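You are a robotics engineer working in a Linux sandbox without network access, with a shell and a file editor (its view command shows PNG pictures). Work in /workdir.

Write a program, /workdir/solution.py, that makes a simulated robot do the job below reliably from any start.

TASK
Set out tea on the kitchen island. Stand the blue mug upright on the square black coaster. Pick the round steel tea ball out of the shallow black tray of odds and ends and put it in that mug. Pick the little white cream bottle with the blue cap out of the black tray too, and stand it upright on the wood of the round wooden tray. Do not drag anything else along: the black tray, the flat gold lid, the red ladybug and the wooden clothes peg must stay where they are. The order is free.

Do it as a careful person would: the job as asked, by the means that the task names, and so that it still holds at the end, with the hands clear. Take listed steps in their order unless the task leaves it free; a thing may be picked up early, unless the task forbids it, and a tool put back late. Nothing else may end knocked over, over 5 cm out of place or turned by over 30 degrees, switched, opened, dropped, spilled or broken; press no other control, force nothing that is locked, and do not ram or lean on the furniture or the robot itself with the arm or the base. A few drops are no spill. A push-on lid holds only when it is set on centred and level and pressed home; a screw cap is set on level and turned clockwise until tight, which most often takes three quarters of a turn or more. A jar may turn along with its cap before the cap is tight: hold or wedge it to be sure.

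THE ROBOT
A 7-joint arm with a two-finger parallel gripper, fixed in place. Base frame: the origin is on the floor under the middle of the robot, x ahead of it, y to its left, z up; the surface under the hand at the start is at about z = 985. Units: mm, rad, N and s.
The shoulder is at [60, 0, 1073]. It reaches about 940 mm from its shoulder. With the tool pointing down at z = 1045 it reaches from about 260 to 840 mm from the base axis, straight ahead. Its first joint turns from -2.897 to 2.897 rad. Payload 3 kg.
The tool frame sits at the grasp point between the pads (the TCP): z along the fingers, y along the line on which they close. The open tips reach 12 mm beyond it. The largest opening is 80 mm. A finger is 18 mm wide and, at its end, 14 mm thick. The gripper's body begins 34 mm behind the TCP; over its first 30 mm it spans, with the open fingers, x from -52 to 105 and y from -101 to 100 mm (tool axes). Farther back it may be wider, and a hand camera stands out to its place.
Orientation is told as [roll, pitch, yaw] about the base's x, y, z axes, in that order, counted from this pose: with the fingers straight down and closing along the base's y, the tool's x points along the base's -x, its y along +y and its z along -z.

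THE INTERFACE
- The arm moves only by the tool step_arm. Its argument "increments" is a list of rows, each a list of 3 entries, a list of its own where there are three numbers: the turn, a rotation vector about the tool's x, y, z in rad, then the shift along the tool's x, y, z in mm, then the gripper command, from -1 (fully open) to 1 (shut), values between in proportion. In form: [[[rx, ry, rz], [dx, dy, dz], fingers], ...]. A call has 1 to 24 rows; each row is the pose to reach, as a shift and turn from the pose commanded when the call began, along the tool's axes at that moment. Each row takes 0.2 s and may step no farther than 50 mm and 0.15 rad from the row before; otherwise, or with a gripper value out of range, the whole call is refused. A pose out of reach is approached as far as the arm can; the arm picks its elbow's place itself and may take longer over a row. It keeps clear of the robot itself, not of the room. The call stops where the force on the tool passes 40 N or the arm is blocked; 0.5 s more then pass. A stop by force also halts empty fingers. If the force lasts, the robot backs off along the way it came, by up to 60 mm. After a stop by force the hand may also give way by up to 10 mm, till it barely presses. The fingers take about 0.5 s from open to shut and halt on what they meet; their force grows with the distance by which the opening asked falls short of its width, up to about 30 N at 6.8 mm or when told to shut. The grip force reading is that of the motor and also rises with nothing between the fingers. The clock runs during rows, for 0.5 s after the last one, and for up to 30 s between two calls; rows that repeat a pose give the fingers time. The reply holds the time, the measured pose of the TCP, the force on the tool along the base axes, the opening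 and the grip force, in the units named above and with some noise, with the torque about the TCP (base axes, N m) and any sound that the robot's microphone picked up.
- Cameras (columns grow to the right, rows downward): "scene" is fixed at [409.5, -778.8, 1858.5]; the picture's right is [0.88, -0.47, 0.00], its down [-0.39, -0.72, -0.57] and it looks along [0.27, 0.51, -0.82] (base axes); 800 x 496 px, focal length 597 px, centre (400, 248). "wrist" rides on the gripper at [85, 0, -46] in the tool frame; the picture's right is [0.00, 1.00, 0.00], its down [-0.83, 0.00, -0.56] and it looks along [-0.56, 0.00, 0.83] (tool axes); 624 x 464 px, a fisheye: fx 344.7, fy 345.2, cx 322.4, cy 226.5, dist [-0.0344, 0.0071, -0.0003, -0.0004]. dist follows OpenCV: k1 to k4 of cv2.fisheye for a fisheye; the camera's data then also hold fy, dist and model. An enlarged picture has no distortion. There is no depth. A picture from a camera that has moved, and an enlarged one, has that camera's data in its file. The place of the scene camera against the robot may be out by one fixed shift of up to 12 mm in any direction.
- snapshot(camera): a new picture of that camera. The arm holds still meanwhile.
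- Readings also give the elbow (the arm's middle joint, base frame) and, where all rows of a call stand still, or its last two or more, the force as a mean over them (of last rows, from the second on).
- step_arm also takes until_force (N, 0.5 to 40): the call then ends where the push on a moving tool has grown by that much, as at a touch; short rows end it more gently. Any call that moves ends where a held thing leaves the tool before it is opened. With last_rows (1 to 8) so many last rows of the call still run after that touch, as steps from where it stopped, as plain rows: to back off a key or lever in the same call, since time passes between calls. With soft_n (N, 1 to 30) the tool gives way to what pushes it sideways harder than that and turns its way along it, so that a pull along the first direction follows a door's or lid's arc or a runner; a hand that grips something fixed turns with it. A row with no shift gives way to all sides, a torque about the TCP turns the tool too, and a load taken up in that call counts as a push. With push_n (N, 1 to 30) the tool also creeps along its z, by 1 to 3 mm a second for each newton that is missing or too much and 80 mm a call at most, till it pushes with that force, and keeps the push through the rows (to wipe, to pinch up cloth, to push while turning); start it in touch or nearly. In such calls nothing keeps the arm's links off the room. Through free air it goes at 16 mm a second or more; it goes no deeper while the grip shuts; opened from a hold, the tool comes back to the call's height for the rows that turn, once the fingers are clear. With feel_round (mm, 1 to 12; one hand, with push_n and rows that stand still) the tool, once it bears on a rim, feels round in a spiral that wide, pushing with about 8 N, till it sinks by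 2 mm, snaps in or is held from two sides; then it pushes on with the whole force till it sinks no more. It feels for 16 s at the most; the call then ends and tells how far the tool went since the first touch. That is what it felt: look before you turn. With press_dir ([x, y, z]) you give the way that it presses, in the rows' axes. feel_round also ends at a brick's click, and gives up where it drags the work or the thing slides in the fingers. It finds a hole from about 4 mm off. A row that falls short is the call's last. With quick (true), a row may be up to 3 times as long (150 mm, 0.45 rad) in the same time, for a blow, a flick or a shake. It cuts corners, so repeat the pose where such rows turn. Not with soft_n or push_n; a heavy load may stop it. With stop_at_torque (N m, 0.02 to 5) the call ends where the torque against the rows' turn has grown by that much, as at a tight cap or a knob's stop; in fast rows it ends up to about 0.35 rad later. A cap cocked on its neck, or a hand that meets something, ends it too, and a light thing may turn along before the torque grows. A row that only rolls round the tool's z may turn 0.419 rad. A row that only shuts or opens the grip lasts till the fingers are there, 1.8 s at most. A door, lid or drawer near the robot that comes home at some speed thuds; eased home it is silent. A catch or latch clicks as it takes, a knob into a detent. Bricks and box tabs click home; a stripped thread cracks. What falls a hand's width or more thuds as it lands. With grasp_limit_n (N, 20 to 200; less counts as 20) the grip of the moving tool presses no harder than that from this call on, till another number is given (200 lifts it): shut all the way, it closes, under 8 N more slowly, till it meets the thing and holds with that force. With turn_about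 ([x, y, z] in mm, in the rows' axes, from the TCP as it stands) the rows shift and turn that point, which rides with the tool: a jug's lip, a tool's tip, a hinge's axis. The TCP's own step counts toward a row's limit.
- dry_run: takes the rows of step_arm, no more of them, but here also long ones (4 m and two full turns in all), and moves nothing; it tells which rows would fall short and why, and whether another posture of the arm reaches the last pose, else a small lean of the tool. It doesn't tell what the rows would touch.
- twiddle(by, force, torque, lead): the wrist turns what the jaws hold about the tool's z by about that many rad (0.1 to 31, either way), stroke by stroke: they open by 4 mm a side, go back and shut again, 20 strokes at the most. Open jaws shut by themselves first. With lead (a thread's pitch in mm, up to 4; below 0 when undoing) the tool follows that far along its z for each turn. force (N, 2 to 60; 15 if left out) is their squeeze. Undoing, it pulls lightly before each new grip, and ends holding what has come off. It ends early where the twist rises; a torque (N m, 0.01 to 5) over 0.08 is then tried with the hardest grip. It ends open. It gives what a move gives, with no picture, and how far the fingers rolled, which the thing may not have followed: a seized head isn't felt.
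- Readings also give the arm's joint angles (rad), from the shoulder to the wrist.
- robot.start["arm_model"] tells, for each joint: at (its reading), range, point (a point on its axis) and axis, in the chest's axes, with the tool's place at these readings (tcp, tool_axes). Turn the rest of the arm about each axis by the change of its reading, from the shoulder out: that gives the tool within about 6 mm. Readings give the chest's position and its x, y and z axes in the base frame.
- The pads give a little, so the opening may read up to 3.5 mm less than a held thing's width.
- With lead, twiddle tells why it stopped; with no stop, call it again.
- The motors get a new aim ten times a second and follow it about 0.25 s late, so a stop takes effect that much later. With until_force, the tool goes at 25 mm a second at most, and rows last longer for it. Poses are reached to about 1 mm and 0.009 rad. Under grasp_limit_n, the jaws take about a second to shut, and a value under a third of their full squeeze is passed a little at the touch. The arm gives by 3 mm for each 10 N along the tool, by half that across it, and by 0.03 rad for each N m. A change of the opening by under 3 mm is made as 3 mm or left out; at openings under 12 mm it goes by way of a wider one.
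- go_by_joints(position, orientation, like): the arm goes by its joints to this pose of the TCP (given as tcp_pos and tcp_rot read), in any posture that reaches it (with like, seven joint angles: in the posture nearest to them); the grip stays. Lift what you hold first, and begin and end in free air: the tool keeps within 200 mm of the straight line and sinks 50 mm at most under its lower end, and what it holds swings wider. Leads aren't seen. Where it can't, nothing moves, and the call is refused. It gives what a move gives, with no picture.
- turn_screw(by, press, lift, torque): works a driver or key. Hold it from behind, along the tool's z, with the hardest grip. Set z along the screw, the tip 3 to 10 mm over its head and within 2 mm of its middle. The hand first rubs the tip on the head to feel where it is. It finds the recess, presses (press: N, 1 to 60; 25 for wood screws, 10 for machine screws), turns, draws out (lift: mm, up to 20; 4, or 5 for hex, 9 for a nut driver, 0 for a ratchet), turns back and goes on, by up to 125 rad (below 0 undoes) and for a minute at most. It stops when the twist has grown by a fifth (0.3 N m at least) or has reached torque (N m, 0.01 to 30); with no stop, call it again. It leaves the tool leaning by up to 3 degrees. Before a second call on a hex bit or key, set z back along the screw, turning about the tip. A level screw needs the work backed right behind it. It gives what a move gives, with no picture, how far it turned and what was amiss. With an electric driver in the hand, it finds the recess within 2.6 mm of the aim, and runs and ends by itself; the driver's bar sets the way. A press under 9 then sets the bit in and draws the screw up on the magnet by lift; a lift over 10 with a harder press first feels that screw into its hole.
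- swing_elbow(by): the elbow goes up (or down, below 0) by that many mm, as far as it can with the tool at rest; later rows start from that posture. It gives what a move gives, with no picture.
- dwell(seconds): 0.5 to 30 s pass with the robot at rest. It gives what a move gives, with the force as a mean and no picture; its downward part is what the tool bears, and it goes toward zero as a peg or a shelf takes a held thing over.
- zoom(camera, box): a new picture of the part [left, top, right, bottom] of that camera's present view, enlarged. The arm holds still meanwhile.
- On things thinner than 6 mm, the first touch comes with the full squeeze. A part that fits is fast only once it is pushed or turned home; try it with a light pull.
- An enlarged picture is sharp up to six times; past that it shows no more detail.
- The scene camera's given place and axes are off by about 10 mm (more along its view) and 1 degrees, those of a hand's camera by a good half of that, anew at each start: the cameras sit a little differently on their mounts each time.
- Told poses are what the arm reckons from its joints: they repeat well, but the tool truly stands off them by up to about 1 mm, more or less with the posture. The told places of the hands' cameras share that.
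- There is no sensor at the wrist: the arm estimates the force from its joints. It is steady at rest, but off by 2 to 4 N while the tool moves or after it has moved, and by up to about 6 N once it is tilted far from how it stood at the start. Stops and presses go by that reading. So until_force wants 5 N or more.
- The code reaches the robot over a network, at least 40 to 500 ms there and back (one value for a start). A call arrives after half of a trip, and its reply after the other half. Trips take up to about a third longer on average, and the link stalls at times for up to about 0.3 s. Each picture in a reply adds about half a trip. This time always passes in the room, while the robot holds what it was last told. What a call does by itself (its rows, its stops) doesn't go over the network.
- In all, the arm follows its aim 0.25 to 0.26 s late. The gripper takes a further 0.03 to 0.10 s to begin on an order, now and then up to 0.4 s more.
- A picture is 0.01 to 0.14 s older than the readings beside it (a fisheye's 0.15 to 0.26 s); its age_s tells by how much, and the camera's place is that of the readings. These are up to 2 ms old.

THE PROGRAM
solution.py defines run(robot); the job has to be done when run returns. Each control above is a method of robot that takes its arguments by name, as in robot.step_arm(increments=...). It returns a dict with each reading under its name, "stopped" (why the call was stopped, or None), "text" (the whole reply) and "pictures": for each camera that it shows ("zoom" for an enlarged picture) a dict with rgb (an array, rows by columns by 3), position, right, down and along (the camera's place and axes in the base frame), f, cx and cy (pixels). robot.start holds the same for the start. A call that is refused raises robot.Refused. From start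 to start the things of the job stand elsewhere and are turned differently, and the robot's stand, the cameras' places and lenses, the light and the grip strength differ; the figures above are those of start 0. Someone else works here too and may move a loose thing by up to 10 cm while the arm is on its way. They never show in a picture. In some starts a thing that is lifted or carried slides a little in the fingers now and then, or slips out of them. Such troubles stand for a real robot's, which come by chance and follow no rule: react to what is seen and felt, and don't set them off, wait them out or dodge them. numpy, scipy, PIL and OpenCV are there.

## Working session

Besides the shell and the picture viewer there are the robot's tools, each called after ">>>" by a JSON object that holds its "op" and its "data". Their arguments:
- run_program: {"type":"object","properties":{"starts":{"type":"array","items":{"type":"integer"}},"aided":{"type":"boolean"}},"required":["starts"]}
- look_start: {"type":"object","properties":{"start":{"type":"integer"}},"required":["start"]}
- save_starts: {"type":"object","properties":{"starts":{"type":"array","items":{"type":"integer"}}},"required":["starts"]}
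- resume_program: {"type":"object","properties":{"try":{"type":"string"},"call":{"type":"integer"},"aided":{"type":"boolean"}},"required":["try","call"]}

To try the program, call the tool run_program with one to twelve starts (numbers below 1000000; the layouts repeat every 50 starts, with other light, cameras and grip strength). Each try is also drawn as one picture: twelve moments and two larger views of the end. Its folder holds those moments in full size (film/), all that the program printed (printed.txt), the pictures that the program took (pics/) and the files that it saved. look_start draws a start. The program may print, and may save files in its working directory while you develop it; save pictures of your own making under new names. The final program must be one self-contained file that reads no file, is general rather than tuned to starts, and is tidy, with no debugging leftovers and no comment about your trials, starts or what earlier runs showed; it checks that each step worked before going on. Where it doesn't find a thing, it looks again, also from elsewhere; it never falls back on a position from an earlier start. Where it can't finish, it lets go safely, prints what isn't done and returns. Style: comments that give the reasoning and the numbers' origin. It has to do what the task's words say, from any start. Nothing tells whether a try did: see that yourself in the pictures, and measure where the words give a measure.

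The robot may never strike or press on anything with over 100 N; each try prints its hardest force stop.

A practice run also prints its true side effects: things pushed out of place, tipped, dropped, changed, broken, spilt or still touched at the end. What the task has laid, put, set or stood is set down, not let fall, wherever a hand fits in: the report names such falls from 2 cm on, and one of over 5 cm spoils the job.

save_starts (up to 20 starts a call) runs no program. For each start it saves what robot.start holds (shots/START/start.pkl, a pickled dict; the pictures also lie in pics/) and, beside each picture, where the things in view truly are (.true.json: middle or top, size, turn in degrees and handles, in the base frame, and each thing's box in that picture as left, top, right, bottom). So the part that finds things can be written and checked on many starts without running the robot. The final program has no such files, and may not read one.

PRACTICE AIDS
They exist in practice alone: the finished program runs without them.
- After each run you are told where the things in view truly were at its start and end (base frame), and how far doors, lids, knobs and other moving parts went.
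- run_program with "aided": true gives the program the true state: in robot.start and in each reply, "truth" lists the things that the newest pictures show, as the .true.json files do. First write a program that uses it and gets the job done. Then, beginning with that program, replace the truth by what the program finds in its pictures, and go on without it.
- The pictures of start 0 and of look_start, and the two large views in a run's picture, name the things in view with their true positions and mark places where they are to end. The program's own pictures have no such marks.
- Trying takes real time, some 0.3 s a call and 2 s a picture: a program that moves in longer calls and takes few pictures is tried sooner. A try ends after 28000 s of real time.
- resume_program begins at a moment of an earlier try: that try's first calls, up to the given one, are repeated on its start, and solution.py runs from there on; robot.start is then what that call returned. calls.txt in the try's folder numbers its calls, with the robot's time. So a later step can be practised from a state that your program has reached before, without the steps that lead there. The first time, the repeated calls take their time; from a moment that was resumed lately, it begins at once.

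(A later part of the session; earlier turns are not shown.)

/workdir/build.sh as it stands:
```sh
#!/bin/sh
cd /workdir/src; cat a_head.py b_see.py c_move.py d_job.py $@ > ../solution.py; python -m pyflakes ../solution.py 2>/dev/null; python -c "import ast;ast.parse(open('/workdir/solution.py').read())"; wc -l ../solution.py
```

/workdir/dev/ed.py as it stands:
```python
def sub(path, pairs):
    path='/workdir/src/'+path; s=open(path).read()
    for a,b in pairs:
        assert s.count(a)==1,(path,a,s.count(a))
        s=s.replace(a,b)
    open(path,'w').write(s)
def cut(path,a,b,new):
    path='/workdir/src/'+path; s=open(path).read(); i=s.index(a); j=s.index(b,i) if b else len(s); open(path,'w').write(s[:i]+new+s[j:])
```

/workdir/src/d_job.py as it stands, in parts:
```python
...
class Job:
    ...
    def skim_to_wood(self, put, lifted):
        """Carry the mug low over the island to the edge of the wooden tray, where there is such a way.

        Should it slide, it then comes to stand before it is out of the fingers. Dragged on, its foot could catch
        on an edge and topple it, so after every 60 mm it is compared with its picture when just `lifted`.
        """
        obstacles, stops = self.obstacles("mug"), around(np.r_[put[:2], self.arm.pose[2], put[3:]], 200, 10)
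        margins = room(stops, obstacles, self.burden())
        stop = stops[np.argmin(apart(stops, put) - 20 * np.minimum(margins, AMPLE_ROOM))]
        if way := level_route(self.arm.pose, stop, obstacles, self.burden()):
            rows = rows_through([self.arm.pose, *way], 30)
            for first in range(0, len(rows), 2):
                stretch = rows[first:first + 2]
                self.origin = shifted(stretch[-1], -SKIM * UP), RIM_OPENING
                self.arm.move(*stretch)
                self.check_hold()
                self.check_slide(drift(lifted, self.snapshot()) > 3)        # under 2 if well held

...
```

```bash
cd /workdir; for d in runs/035_*; do echo "== $d"; grep -E "Trouble|DRIFT|SAG|REL|Tea is|Not done|Error|   ~" $d/out.txt | sed -e 's/DRIFT/D/' | tr '\n' ';' | cut -c1-1500; echo; done
```

```text
== runs/035_start107
REL #10 bottle lifted lean -0 w 17.5 [ 0. -0. -1.] tilt 0;   ~ bottle [ 0.  0. 52.] z 1041.0 tilt 0;SAG 0.2;REL #12 bottle hover lean 0 w 17.5 [-0.  0. -0.] tilt 0;   ~ bottle [-51. 352. -25.] z 1016.0 tilt 0;REL #17 ball lifted lean -0 w 40.5 [-0.  0.  0.] tilt 0;   ~ ball [ 150. -137.  109.] z 1098.0 tilt 5;   ~ ball [  15.   -3. -105.] z 993.0 tilt 43;REL #24 mug lifted lean 20 w 6.0 [ 2. -1.  1.] tilt 2;   ~ mug [ 0. -2. 16.] z 1001.0 tilt 2;   ~ ball [ 0. -1. 18.] z 1011.0 tilt 42;D 2.3;   ~ mug [20. 55. -1.] z 1000.0 tilt 2;   ~ ball [21. 54.  0.] z 1011.0 tilt 42;D 0.0;   ~ mug [22. 56.  0.] z 1000.0 tilt 2;   ~ ball [22. 56.  0.] z 1011.0 tilt 42;D 1.0;   ~ mug [20. 54. -1.] z 999.0 tilt 2;   ~ ball [20. 54. -1.] z 1010.0 tilt 42;D 1.0;   ~ mug [-6. 55.  2.] z 1001.0 tilt 2;   ~ ball [-7. 55.  1.] z 1011.0 tilt 42;D 1.4;   ~ mug [-6. 55.  0.] z 1001.0 tilt 2;   ~ ball [-5. 55.  0.] z 1011.0 tilt 42;D 1.4;   ~ mug [-6.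 55. -1.] z 1000.0 tilt 2;   ~ ball [-6. 54.  0.] z 1011.0 tilt 42;D 1.0;REL #32 mug hover lean 20 w 5.8 [ 2. -0.  1.] tilt 2;   ~ mug [-49. 109.  24.] z 1024.0 tilt 0;   ~ ball [-50. 109.  20.] z 1031.0 tilt 44;Tea is set out.;

== runs/035_start112
REL #10 bottle lifted lean -0 w 17.6 [-0. -0. -0.] tilt 0;   ~ bottle [ 0.  0. 52.] z 1041.0 tilt 0;SAG 0.5;REL #12 bottle hover lean 0 w 17.6 [-0. -0. -0.] tilt 0;   ~ bottle [-50. 352. -25.] z 1016.0 tilt 0;Trouble: the arm was stopped: stopped in row 6: the held thing left the tool; the commanded pose is now the measured one;   ~ ball [-9.  6. -3.] z 986.0 tilt 115;REL #20 ball lifted lean 0 w 43.5 [1. 0. 1.] tilt 115;   ~ ball [ 378. -156.  109.] z 1095.0 tilt 111;   ~ ball [   6.   -4. -107.] z 988.0 tilt 115;REL #27 mug lifted lean 20 w 5.9 [ 1. -2.  0.] tilt 2;   ~ mug [ 0. -0. 15.] z 1000.0 tilt 2;   ~ ball [-1. -1. 18.] z 1006.0 tilt 117;D 1.9;   ~ mug [-36.  49.   0.] z 1000.0 tilt 2;   ~ ball [-36.  49.   0.] z 1006.0 tilt 116;D 1.0;   ~ mug [-39.  46.   1.] z 1001.0 tilt 2;   ~ ball [-37.  48.   0.] z 1006.0 tilt 116;D 1.0;   ~ mug [-37.  45.   0.] z 1001.0 tilt 2;   ~ ball [-37.  47.   0.] z 1006.0 tilt 116;D 1.0;   ~ mug [-38.  43.  -1.] z 1000.0 tilt 2;   ~ ball [-38.  44.  -1.] z 1005.0 tilt 117;D 1.0;   ~ mug [-38.  44.   1.] z 1001.0 tilt 2;   ~ ball [-38.  45.   1.] z 1006.0 tilt 116;D 1.4;   ~ mug [-37.  40.   1.] z 1002.0 tilt 2;   ~ ball [-38.  42.   1.] z 1007.0 tilt 116;D 1.0;   ~ mug [-37.  39.  -2.] z 1000.0 tilt 2;   ~ ball [-38.  41.  -1.] z 1006.0 tilt 116;D 1.0;REL #36 mug hover lean 20 w 5.9 [ 1. -2.  1.] tilt 2;   ~ mug [ 42. 140.  24.] z 1024.0 tilt 0;   ~ ball [ 41. 140.  21.] z 1027.0 tilt 115;Tea is set out.;

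== runs/035_start213
REL #10 bottle lifted lean -0 w 17.6 [-0.  1.  1.] tilt 0;   ~ bottle [-1.  1. 52.] z 1041.0 tilt 0;SAG 1.1;REL #12 bottle hover lean -0 w 17.6 [0. 0. 0.] tilt 0;   ~ bottle [-291.  212.  -25.] z 1016.0 tilt 0;REL #17 ball lifted lean 0 w 40.4 [ 1. -1. -0.] tilt 0;Trouble: the arm was stopped: stopped in row 9: the held thing left the tool; the commanded pose is now the measured one;   ~ ball [212.  94.  -1.] z 988.0 tilt 115;REL #23 mug lifted lean 20 w 6.2 [ 0. -1.  1.] tilt 2;   ~ mug [ 1. -0. 17.] z 1002.0 tilt 2;   ~ ball [ 2.  0. 19.] z 1007.0 tilt 113;D 2.7;   ~ mug [-40.  36. -13.] z 989.0 tilt 5;   ~ ball [-48.  32.  -8.] z 999.0 tilt 110;D 9.6;REL #26 mug hover lean 20 w 6.0 [ 1. -0. 10.] tilt 5;Trouble: the mug has slid in the fingers;   ~ mug [ 1.  8. -4.] z 985.0 tilt 0;   ~ ball [ -1.   6. -11.] z 988.0 tilt 115;REL #31 mug lifted lean 20 w 5.3 [ 0. -2.  2.] tilt 2;   ~ mug [ 1.  0. 16.] z 1001.0 tilt 2;   ~ ball [ 2.  0. 17.] z 1005.0 tilt 114;D 1.4;   ~ mug [-44.  27.   1.] z 1002.0 tilt 2;   ~ ball [-44.  28.   1.] z 1006.0 tilt 114;D 1.0;   ~ mug [-45.  21.  -1.] z 1001.0 tilt 2;   ~ ball [-45.  21.   0.] z 1006.0 tilt 114;D 1.0;   ~ mug [-48.  14.   0.] z 1001.0 tilt 2;   ~ ball [-48.  15.  -1.] z 1005.0 tilt 114;D 1.0;   ~ mug [-47.  14.   0.] z 1001.0 tilt 2;   ~ ball [-48.  14.   1.] z 1006.0 tilt 114;D 1.0;   ~ mug [-24.   7.   0.] z 1001.0 tilt 2;   ~ ball [-24.   7.   0.] z 1006.0 tilt 114;D 1.0;REL #38 mug hover lean 20 w 5.3 [ 0. -2.  2.] tilt 1;   

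== runs/035_start310
REL #15 bottle lifted lean 24 w 17.7 [ 0. -1.  1.] tilt 0;   ~ bottle [ 1.  0. 52.] z 1041.0 tilt 0;SAG 0.6;REL #17 bottle hover lean 24 w 17.7 [ 0. -1. -0.] tilt 0;   ~ bottle [-302.  230.  -25.] z 1016.0 tilt 0;Trouble: the arm was stopped: stopped in row 5: the held thing left the tool; the commanded pose is now the measured one;   ~ ball [-12.  -5.   0.] z 989.0 tilt 0;REL #25 ball lifted lean -0 w 37.2 [ 0. -2.  1.] tilt 7;   ~ ball [146. 240. 109.] z 1098.0 tilt 41;   ~ ball [   5.   -9. -109.] z 989.0 tilt 63;REL #32 mug lifted lean 40 w 6.5 [ 0. -3.  1.] tilt 2;   ~ mug [ 1. -1. 17.] z 1002.0 tilt 2;   ~ ball [ 1. -2. 18.] z 1008.0 tilt 62;D 1.0;   ~ mug [-43.  12. -11.] z 991.0 tilt 5;   ~ ball [-57.  26.  -8.] z 1000.0 tilt 113;D 10.5;REL #35 mug hover lean 40 w 6.5 [ 2. -2.  8.] tilt 5;Trouble: the mug has slid in the fingers;   ~ mug [ 4.  5. -6.] z 985.0 tilt 0;   ~ ball [  2.   3. -12.] z 988.0 tilt 115;REL #40 mug lifted lean 34 w 6.3 [ 1. -2.  1.] tilt 2;   ~ mug [ 1. -2. 15.] z 1000.0 tilt 2;   ~ ball [ 1. -2. 16.] z 1004.0 tilt 113;D 1.0;   ~ mug [-42.  -8.   0.] z 1000.0 tilt 2;   ~ ball [-42.  -8.   0.] z 1004.0 tilt 113;D 3.8;REL #43 mug hover lean 34 w 6.3 [ 0. -3.  2.] tilt 2;Trouble: the mug has slid in the fingers;   ~ mug [  3.   1. -15.] z 985.0 tilt 0;   ~ ball [  2.   0. -16.] z 988.0 tilt 115;REL #48 mug lifted lean 27 w 6.0 [ 1. -2.  1.] tilt 2;   ~ mug [ 0. -1. 15.] z 1000.0 tilt 2;   ~ ball [ 1. -2. 17.] z 1005.0 tilt 113;D 1.4;   ~ mug [-50. 

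== runs/035_start360
REL #12 bottle lifted lean 24 w 17.7 [ 1. -0. -0.] tilt 1;   ~ bottle [ 0. -1. 51.] z 1040.0 tilt 1;SAG 0.6;REL #14 bottle hover lean 24 w 17.7 [ 0. -0. -0.] tilt 0;   ~ bottle [-303.  231.  -24.] z 1016.0 tilt 0;REL #19 ball lifted lean -0 w 40.5 [0. 1. 1.] tilt 0;   ~ ball [131. 236. 109.] z 1098.0 tilt 40;   ~ ball [  -6.   -2. -109.] z 989.0 tilt 63;REL #26 mug lifted lean 40 w 6.2 [-0. -1.  1.] tilt 2;   ~ mug [ 2.  1. 16.] z 1001.0 tilt 2;   ~ ball [ 3.  1. 18.] z 1007.0 tilt 64;D 1.9;   ~ mug [-44.   9.   0.] z 1001.0 tilt 2;   ~ ball [-45.   9.   0.] z 1007.0 tilt 64;D 0.0;   ~ mug [-45.   9.   1.] z 1002.0 tilt 2;   ~ ball [-44.   9.   1.] z 1008.0 tilt 64;D 0.0;   ~ mug [-43.  10.  -1.] z 1001.0 tilt 2;   ~ ball [-43.  10.  -1.] z 1007.0 tilt 64;D 1.0;REL #31 mug hover lean 40 w 6.2 [ 1. -1.  1.] tilt 2;   ~ mug [-111.   50.   23.] z 1024.0 tilt 0;   ~ ball [-111.   50.   21.] z 1028.0 tilt 63;Tea is set out.;

== runs/035_start463
REL #10 bottle lifted lean -0 w 17.6 [ 0.  0. -1.] tilt 1;   ~ bottle [-1.  0. 52.] z 1041.0 tilt 1;SAG -0.2;REL #12 bottle hover lean 0 w 17.6 [-0.  1. -0.] tilt 1;   ~ bottle [-282.  212.  -25.] z 1016.0 tilt 0;REL #17 ball lifted lean -0 w 40.0 [ 0. -1. -1.] tilt 0;   ~ ball [208.  86. 111.] z 1100.0 tilt 5;   ~ ball [   8.   13. -107.] z 993.0 tilt 38;REL #24 mug lifted lean 20 w 6.1 [ 1. -2.  1.] tilt 2;   ~ mug [ 1. -1. 15.] z 1000.0 tilt 2;   ~ ball [ 0. -1. 17.] z 1010.0 tilt 38;D 2.3;   ~ mug [-41.  36.   0.] z 1000.0 tilt 2;   ~ ball [-41.  35.   0.] z 1010.0 tilt 38;D 0.0;   ~ mug [-42.  36.   1.] z 1001.0 tilt 2;   ~ ball [-42.  36.   1.] z 1011.0 tilt 38;D 0.0;   ~ mug [-41.  34.  -1.] z 1000.0 tilt 2;   ~ ball [-40.  34.  -1.] z 1010.0 tilt 38;D 1.0;   ~ mug [-42.  36.   0.] z 1000.0 tilt 2;   ~ ball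 [-43.  37.   0.] z 1010.0 tilt 38;D 1.0;   ~ mug [-40.  36.   1.] z 1001.0 tilt 2;   ~ ball [-40.  35.   0.] z 1010.0 tilt 38;D 1.0;REL #31 mug hover lean 20 w 5.9 [ 1. -1.  1.] tilt 1;   ~ mug [-109.   50.   23.] z 1024.0 tilt 0;   ~ ball [-110.   50.   22.] z 1032.0 tilt 39;Tea is set out.;

== runs/035_start468
Trouble: the arm was stopped: stopped in row 5: the held thing left the tool; the commanded pose is now the measured one;REL #12 bottle lifted lean -0 w 17.6 [1. 1. 1.] tilt 1;   ~ bottle [-1.  1. 52.] z 1041.0 tilt 1;SAG 2.7;REL #14 bottle hover lean 0 w 17.6 [-0.  1. -0.] tilt 0;   ~ bottle [-73. 389. -25.] z 1016.0 tilt 0;Trouble: the arm was stopped: stopped in row 6: the held thing left the tool; the commanded pose is now the measured one;   ~ ball [21. 11. -2.] z 987.0 tilt 63;   ~ ladybug [5. 2. 0.] z 989.0 tilt 0;REL #22 ball lifted lean -0 w 37.8 [-0. -1. -0.] tilt 63;   ~ ball [397. -24. 111.] z 1098.0 tilt 18;   ~ ball [-85.  42.  76.] z 1174.0 tilt 92;   ~ ball [ 84. -40. -79.] z 1095.0 tilt 21;   ~ ball [   1.   -3. -104.] z 991.0 tilt 0;REL #31 mug lifted lean 40 w 6.2 [0. 1. 2.] tilt 2;   ~ mug [ 0.  1. 15.] z 1000.0 tilt 2;   ~ ball [-1.  1. 16.] z 1008.0 tilt 2;D 1.0;   ~ mug [-41.  41.   0.] z 1000.0 tilt 2;   ~ ball [-40.  40.  -1.] z 1007.0 tilt 2;D 1.0;   ~ mug [-42.  41.   0.] z 1000.0 tilt 2;   ~ ball [-42.  41.   1.] z 1008.0 tilt 2;D 1.0;   ~ mug [-43.  41.   0.] z 1000.0 tilt 2;   ~ ball [-42.  41.   0.] z 1008.0 tilt 2;D 1.9;   ~ mug [-41.  42.   1.] z 1001.0 tilt 2;   ~ ball [-41.  42.   0.] z 1008.0 tilt 2;D 1.9;   ~ mug [-43.  43.  -1.] z 1000.0 tilt 2;   ~ ball [-42.  43.   0.] z 1008.0 tilt 2;D 2.9;REL #38 mug hover lean 40 w 6.2 [-1.  1.  2.] tilt 2;   ~ mug [-62. 100.  24.] z 1024.0 tilt 0;   ~ ball [-61. 100.  22.] z 1030.0 tilt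 0;Tea is set

== runs/035_start501
REL #14 bottle lifted lean -0 w 16.7 [-2. -1. 27.] tilt 1;   ~ bottle [ 1. -1. 25.] z 1014.0 tilt 1;SAG 25.3;REL #16 bottle hover lean -0 w 16.7 [-2. -1. 27.] tilt 1;Trouble: the bottle has slid in the fingers;   ~ bottle [  0.  -1. -25.] z 989.0 tilt 0;REL #19 bottle lifted lean -0 w 17.5 [ 0.  1. -0.] tilt 1;   ~ bottle [-1.  0. 51.] z 1040.0 tilt 1;SAG 0.1;REL #21 bottle hover lean 0 w 17.5 [ 1.  1. -0.] tilt 0;   ~ bottle [-53. 353. -24.] z 1016.0 tilt 0;Trouble: the arm was stopped: stopped in row 6: the held thing left the tool; the commanded pose is now the measured one;   ~ ball [-13. -42.  -3.] z 986.0 tilt 115;Trouble: the arm was stopped: stopped in row 4: the held thing left the tool; the commanded pose is now the measured one;   ~ ball [10. -1.  5.] z 991.0 tilt 155;REL #33 ball lifted lean -0 w 35.7 [ 0. -0.  0.] tilt 153;   ~ ball [412. -63. 109.] z 1100.0 tilt 143;   ~ ball [  -5.    6. -112.] z 988.0 tilt 115;REL #40 mug lifted lean 27 w 6.1 [ 3. -3.  1.] tilt 2;   ~ mug [ 1. -1. 15.] z 1000.0 tilt 2;   ~ ball [ 2. -2. 17.] z 1005.0 tilt 114;D 2.9;   ~ mug [-35.  42.   1.] z 1001.0 tilt 2;   ~ ball [-37.  41.   1.] z 1006.0 tilt 114;D 1.0;   ~ mug [-34.  42.  -1.] z 1000.0 tilt 2;   ~ ball [-34.  41.   0.] z 1006.0 tilt 114;D 1.0;   ~ mug [-35.  41.  -9.] z 991.0 tilt 4;   ~ ball [-34.  40.  -7.] z 999.0 tilt 111;D 6.8;REL #45 mug hover lean 27 w 6.1 [ 4. -3.  9.] tilt 4;Trouble: the mug has slid in the fingers;   ~ mug [ 5. -3. -6.] z 985.0 tilt 0;   ~ ball 

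== runs/035_start505
REL #10 bottle lifted lean -0 w 17.7 [-1.  1. -1.] tilt 0;   ~ bottle [ 0.  0. 53.] z 1042.0 tilt 0;SAG 1.0;REL #12 bottle hover lean 0 w 17.7 [-1.  0. -1.] tilt 1;   ~ bottle [-281.  211.  -26.] z 1016.0 tilt 0;REL #17 ball lifted lean -0 w 40.3 [ 0.  0. -0.] tilt 0;   ~ ball [316. 173. 109.] z 1098.0 tilt 4;   ~ ball [   6.   13. -105.] z 993.0 tilt 37;REL #24 mug lifted lean 20 w 6.2 [2. 1. 3.] tilt 2;   ~ mug [ 1.  0. 13.] z 998.0 tilt 2;   ~ ball [ 2.  0. 16.] z 1009.0 tilt 36;D 1.0;   ~ mug [-52.  12.   0.] z 998.0 tilt 2;   ~ ball [-52.  11.   0.] z 1009.0 tilt 36;D 0.0;   ~ mug [-53.  11.   0.] z 998.0 tilt 2;   ~ ball [-53.  12.   0.] z 1009.0 tilt 36;D 0.0;   ~ mug [-50.  13.  -1.] z 997.0 tilt 2;   ~ ball [-51.  13.   0.] z 1009.0 tilt 36;D 0.0;   ~ mug [-53.  -2.   2.] z 999.0 tilt 2;   ~ ball [-53.  -2.   1.] z 1010.0 tilt 37;D 0.0;   ~ mug [-52. -10.  -1.] z 998.0 tilt 2;   ~ ball [-52. -10.  -1.] z 1009.0 tilt 37;D 1.0;   ~ mug [-53. -11.   0.] z 998.0 tilt 2;   ~ ball [-53. -11.   0.] z 1009.0 tilt 36;D 1.0;   ~ mug [-52. -11.  -1.] z 997.0 tilt 2;   ~ ball [-51. -11.  -2.] z 1007.0 tilt 36;D 2.3;REL #33 mug hover lean 20 w 6.0 [ 1. -0.  4.] tilt 2;   ~ mug [-59. 140.  27.] z 1024.0 tilt 0;   ~ ball [-59. 140.  25.] z 1032.0 tilt 37;Tea is set out.;

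== runs/035_start509
REL #10 bottle lifted lean -0 w 17.6 [-1. -0.  0.] tilt 0;   ~ bottle [ 0.  0. 52.] z 1041.0 tilt 0;SAG 0.4;REL #12 bottle hover lean -0 w 17.6 [-0. -0. -0.] tilt 0;   ~ bottle [-362.  259.  -25.] z 1016.0 tilt 0;REL #17 ball lifted lean -0 w 40.3 [1. 1. 0.] tilt 0;   ~ ball [303. 294. 109.] z 1098.0 tilt 40;   ~ ball [  -8.    1. -109.] z 989.0 tilt 63;REL #24 mug lifted lean 34 w 6.4 [ 1. -1.  1.] tilt 2;   ~ mug [ 0. -2. 14.] z 999.0 tilt 2;   ~ ball [ 0. -2. 16.] z 1005.0 tilt 63;D 1.0;   ~ mug [-54. -19.   0.] z 999.0 tilt 2;   ~ ball [-54. -19.   0.] z 1005.0 tilt 63;D 1.0;   ~ mug [-53. -21.   0.] z 999.0 tilt 2;   ~ ball [-53. -21.   0.] z 1005.0 tilt 63;D 1.0;   ~ mug [-55. -19.   0.] z 999.0 tilt 2;   ~ ball [-55. -18.   0.] z 1005.0 tilt 63;D 1.0;   ~ mug [-52. -20.   1.] z 1000.0 tilt 2;   ~ ball [-52. -21.   1.] z 1006.0 tilt 63;D 1.0;   ~ mug [-55. -20.   0.] z 1000.0 tilt 2;   ~ ball [-55. -20.   0.] z 1006.0 tilt 62;D 1.0;   ~ mug [-52. -20.  -1.] z 999.0 tilt 2;   ~ ball [-52. -20.  -1.] z 1005.0 tilt 63;D 1.9;   ~ mug [-54. -20.   1.] z 1000.0 tilt 2;   ~ ball [-55. -19.   1.] z 1006.0 tilt 63;D 1.4;   ~ mug [-53. -19.  -1.] z 999.0 tilt 2;   ~ ball [-52. -20.  -1.] z 1005.0 tilt 63;D 1.4;   ~ mug [-54. -21.   1.] z 1000.0 tilt 2;   ~ ball [-54. -21.   1.] z 1006.0 tilt 63;D 1.0;   ~ mug [-41.  16.  -1.] z 999.0 tilt 2;   ~ ball [-41.  17.   0.] z 1006.0 tilt 63;D 1.0;   ~ mug [-15.  26.   1.] z 1000.0 tilt 1;   ~ ball [-15.  26.   0.] z 1006.0 tilt 63;D 1.0

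== runs/035_start514
REL #11 bottle lifted lean 35 w 16.6 [14. -1. 20.] tilt 1;   ~ bottle [ 0. -1. 26.] z 1015.0 tilt 1;SAG 25.7;REL #13 bottle hover lean 35 w 16.6 [14. -1. 20.] tilt 1;Trouble: the bottle has slid in the fingers;   ~ bottle [  0.  -1. -26.] z 989.0 tilt 0;REL #16 bottle lifted lean 35 w 17.6 [ 0. -1. -0.] tilt 0;   ~ bottle [ 0. -1. 52.] z 1041.0 tilt 0;SAG -0.2;REL #18 bottle hover lean 35 w 17.6 [-0. -0. -1.] tilt 1;   ~ bottle [220. 284. -25.] z 1016.0 tilt 0;REL #23 ball lifted lean -0 w 40.3 [ 0. -1.  1.] tilt 0;   ~ ball [ 307. -303.  109.] z 1098.0 tilt 7;   ~ ball [  -8.    9. -109.] z 989.0 tilt 63;REL #30 mug lifted lean 20 w 5.7 [ 1. -1.  2.] tilt 2;   ~ mug [ 1.  0. 15.] z 1000.0 tilt 2;   ~ ball [ 1. -1. 17.] z 1006.0 tilt 64;D 2.9;   ~ mug [-8. 50.  0.] z 1000.0 tilt 2;   ~ ball [-8. 50.  1.] z 1007.0 tilt 64;D 0.0;   ~ mug [-7. 51.  0.] z 1000.0 tilt 2;   ~ ball [-7. 51.  0.] z 1007.0 tilt 65;D 1.0;   ~ mug [-6. 50. -1.] z 999.0 tilt 2;   ~ ball [-6. 50. -1.] z 1006.0 tilt 65;D 1.0;   ~ mug [-8. 50.  2.] z 1001.0 tilt 1;   ~ ball [-8. 50.  1.] z 1007.0 tilt 64;D 1.0;   ~ mug [-7. 51.  0.] z 1001.0 tilt 2;   ~ ball [-7. 51.  0.] z 1007.0 tilt 64;D 1.0;   ~ mug [-8. 50. -2.] z 999.0 tilt 2;   ~ ball [-7. 50. -1.] z 1006.0 tilt 65;D 1.0;REL #38 mug hover lean 20 w 5.5 [ 1. -2.  2.] tilt 2;   ~ mug [ 50. 109.  25.] z 1024.0 tilt 0;   ~ ball [ 49. 110.  22.] z 1028.0 tilt 63;Tea is set out.;

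== runs/035_start516
REL #14 bottle lifted lean 24 w 17.5 [ 0. -0.  0.] tilt 0;   ~ bottle [ 0.  0. 51.] z 1040.0 tilt 0;SAG -0.6;REL #16 bottle hover lean 24 w 17.5 [ 1. -0.  0.] tilt 0;   ~ bottle [ 282. -200.  -24.] z 1016.0 tilt 0;REL #21 ball lifted lean -0 w 40.7 [1. 1. 0.] tilt 0;   ~ ball [-355. -204.  110.] z 1099.0 tilt 0;   ~ ball [   0.    1. -108.] z 991.0 tilt 0;REL #28 mug lifted lean -30 w 6.1 [-1.  3.  1.] tilt 2;   ~ mug [-2. -1. 16.] z 1001.0 tilt 2;   ~ ball [-3. -1. 18.] z 1009.0 tilt 2;D 1.4;   ~ mug [55. -2.  0.] z 1001.0 tilt 2;   ~ ball [57. -2. -1.] z 1008.0 tilt 2;D 0.0;   ~ mug [55. -3.  1.] z 1002.0 tilt 2;   ~ ball [54. -3.  1.] z 1009.0 tilt 2;D 0.0;   ~ mug [56. -2. -1.] z 1001.0 tilt 2;   ~ ball [56. -3.  0.] z 1009.0 tilt 2;D 0.0;   ~ mug [54. -4.  0.] z 1001.0 tilt 2;   ~ ball [54. -4.  0.] z 1009.0 tilt 2;D 0.0;   ~ mug [54. -2.  0.] z 1001.0 tilt 2;   ~ ball [54. -2.  0.] z 1009.0 tilt 2;D 0.0;   ~ mug [56. -4.  0.] z 1001.0 tilt 2;   ~ ball [55. -3.  0.] z 1009.0 tilt 2;D 0.0;   ~ mug [54. -3.  1.] z 1002.0 tilt 2;   ~ ball [55. -2.  1.] z 1010.0 tilt 2;D 0.0;REL #37 mug hover lean -30 w 6.1 [-0.  3.  1.] tilt 2;   ~ mug [ 79. -89.  22.] z 1024.0 tilt 0;   ~ ball [ 79. -90.  20.] z 1030.0 tilt 0;Tea is set out.;
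```

```bash
cd /workdir; for d in runs/035_*; do echo -n "${d#runs/035_} "; grep -E "Trouble|DRIFT|SAG|Tea is|Not done|Error|cpu" $d/out.txt | sed -e 's/DRIFT //' -e 's/Trouble: the arm was stopped.*left the tool.*/LOST/' -e 's/Trouble: the//' -e 's/ mount.*//' | tr '\n' ';' | cut -c1-500; echo; done; grep -n -B12 -A25 "ball \[-85" runs/035_start468/out.txt | cut -c1-170
```

```text
start107 SAG 0.2;2.3;0.0;1.0;1.0;1.4;1.4;1.0;Tea is set out.;cpu 40;

start112 SAG 0.5;LOST;1.9;1.0;1.0;1.0;1.0;1.4;1.0;1.0;Tea is set out.;cpu 43;

start213 SAG 1.1;LOST;2.7;9.6; mug has slid in the fingers;1.4;1.0;1.0;1.0;1.0;1.0;Tea is set out.;cpu 43;

start310 SAG 0.6;LOST;1.0;10.5; mug has slid in the fingers;1.0;3.8; mug has slid in the fingers;1.4;1.0;1.0;Tea is set out.;cpu 46;

start360 SAG 0.6;1.9;0.0;0.0;1.0;Tea is set out.;cpu 39;

start463 SAG -0.2;2.3;0.0;0.0;1.0;1.0;1.0;Tea is set out.;cpu 37;

start468 LOST;SAG 2.7;LOST;1.0;1.0;1.0;1.9;1.9;2.9;Tea is set out.;cpu 46;

start501 SAG 25.3; bottle has slid in the fingers;SAG 0.1;LOST;LOST;2.9;1.0;1.0;6.8; mug has slid in the fingers;7.4; mug has slid in the fingers;3.8;0.0;0.0;1.0;1.0;Tea is set out.;cpu 51;

start505 SAG 1.0;1.0;0.0;0.0;0.0;0.0;1.0;1.0;2.3;Tea is set out.;cpu 41;

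start509 SAG 0.4;1.0;1.0;1.0;1.0;1.0;1.0;1.9;1.4;1.4;1.0;1.0;1.0;Tea is set out.;cpu 46;

start514 SAG 25.7; bottle has slid in the fingers;SAG -0.2;2.9;0.0;1.0;1.0;1.0;1.0;1.0;Tea is set out.;cpu 46;

start516 SAG -0.6;1.4;0.0;0.0;0.0;0.0;0.0;0.0;0.0;Tea is set out.;cpu 52;

68-#19 look_at<locate<locate_mug [8.69e+02 1.00e+00 1.20e+03] [  0.  30. 160.] t 169.1
69-    find mug 1.00 err [0.7 1.1 0. ] 
70-    handle 1.0
71-#20 look_at<locate<ball_is_in [ 486.    0. 1136.] [  0.  30. 160.] t 173.3
72-    find ball 0.73 err [1.1 0.3 2. ] 
73-#21 confirm<put_ball_in<achieve [ 561.   -9. 1070.] [ 0.  0. 30.] t 181.7
74-    find ball 0.40 err [6.3 3.1 2. ] 
75-    arm [561.5, -8.4, 1015.1] w 37.8 F [1.2, 0.7, -0.5] 
76-REL #22 ball lifted lean -0 w 37.8 [-0. -1. -0.] tilt 63
77-   ~ ball [397. -24. 111.] z 1098.0 tilt 18
78-#23 put_ball_in<achieve<run [ 952.  -32. 1124.] [  0. -45.  10.] t 194.6
79-    find mug 0.56 err [-7.5 -2.1  0. ] 
80:   ~ ball [-85.  42.  76.] z 1174.0 tilt 92
81-#24 look_at<locate<locate_mug [ 868.   13. 1199.] [  0.  30. 150.] t 205.7
82-    find mug 1.00 err [0.2 1.4 0. ] 
83-    handle 1.0
84-   ~ ball [ 84. -40. -79.] z 1095.0 tilt 21
85-#25 put_ball_in<achieve<run [ 952.  -32. 1122.] [  0. -45.  10.] t 216.4
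86-    find mug 0.67 err [-2.   1.9  0. ] 
87-    arm [951.9, -32.2, 1078.7] w 37.1 F [-1.1, -0.9, 0.4] stopped in row 17: the force on the tool changed by as much 
88-    arm [951.5, -31.9, 1078.9] w 37.1 F [1.0, -2.1, -1.0] stopped in row 4: the force on the tool changed by as much a
89-    arm [951.6, -32.1, 1080.4] w 41.7 F [0.1, -0.4, -3.6] 
90-    arm [951.8, -32.0, 1081.0] w 26.5 F [0.9, -0.6, -0.4] 
91-UNTWIST [-1.44, -0.522, 0.836, 1.319, 0.452, 2.143, -0.593] -> [-0.248, -0.244, 0.185, 1.351, 0.047, 2.033, -0.22] [460.4, -0.8, 1436.3] None
92-   ~ ball [   1.   -3. -104.] z 991.0 tilt 0
93-#26 look_at<locate<locate_mug [ 867.    2. 1201.] [ -0.  30. 160.] t 244.8
94-    find mug 1.00 err [1.2 0.4 0. ] 
95-    handle 1.0
96-#27 look_at<locate<set_mug [ 593.  262. 1145.] [  0.  30. 190.] t 248.9
97-    find coaster 1.00 err [1.7 1.6 0. ] 
98-#28 look_at<locate<locate_mug [ 865.  -16. 1200.] [ -0.  30. 170.] t 253.5
99-    find mug 1.00 err [1.1 0.5 0. ] 
100-    handle 1.0
101-#29 confirm<set_mug<achieve [ 932.    0. 1120.] [  0. -40.  20.] t 264.7
102-    find mug 0.93 err [4. 1. 0.] 
103-    arm [943.5, 3.8, 1066.5] w 6.6 F [-0.9, -0.7, 0.9] 
104-#30 set_mug<achieve<run [ 944.    4. 1066.] [ -1. -40.  20.] t 271.2
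105-REL #31 mug lifted lean 40 w 6.2 [0. 1. 2.] tilt 2
```

```bash
cd /workdir/dev; python - <<'E'
from ed import *
sub('d_job.py',[("# under 2 if well held","# 1 or 2 if well held")])
E
cd ..; ./build.sh; awk 'length>120' solution.py | wc -l; grep -nE "open\(|pickle|truth|print\(" solution.py; cp solution.py /workdir/dev/solution_v7.py
```

```text
1341 ../solution.py
0
1019:                print(f"Surveying again: {trouble}")
1313:                print(f"Trouble: {trouble}")
1335:        print(f"Stopping: {trouble}")
1341:    print(f"Not done: {'; '.join(undone)}." if undone else "Tea is set out.")
```

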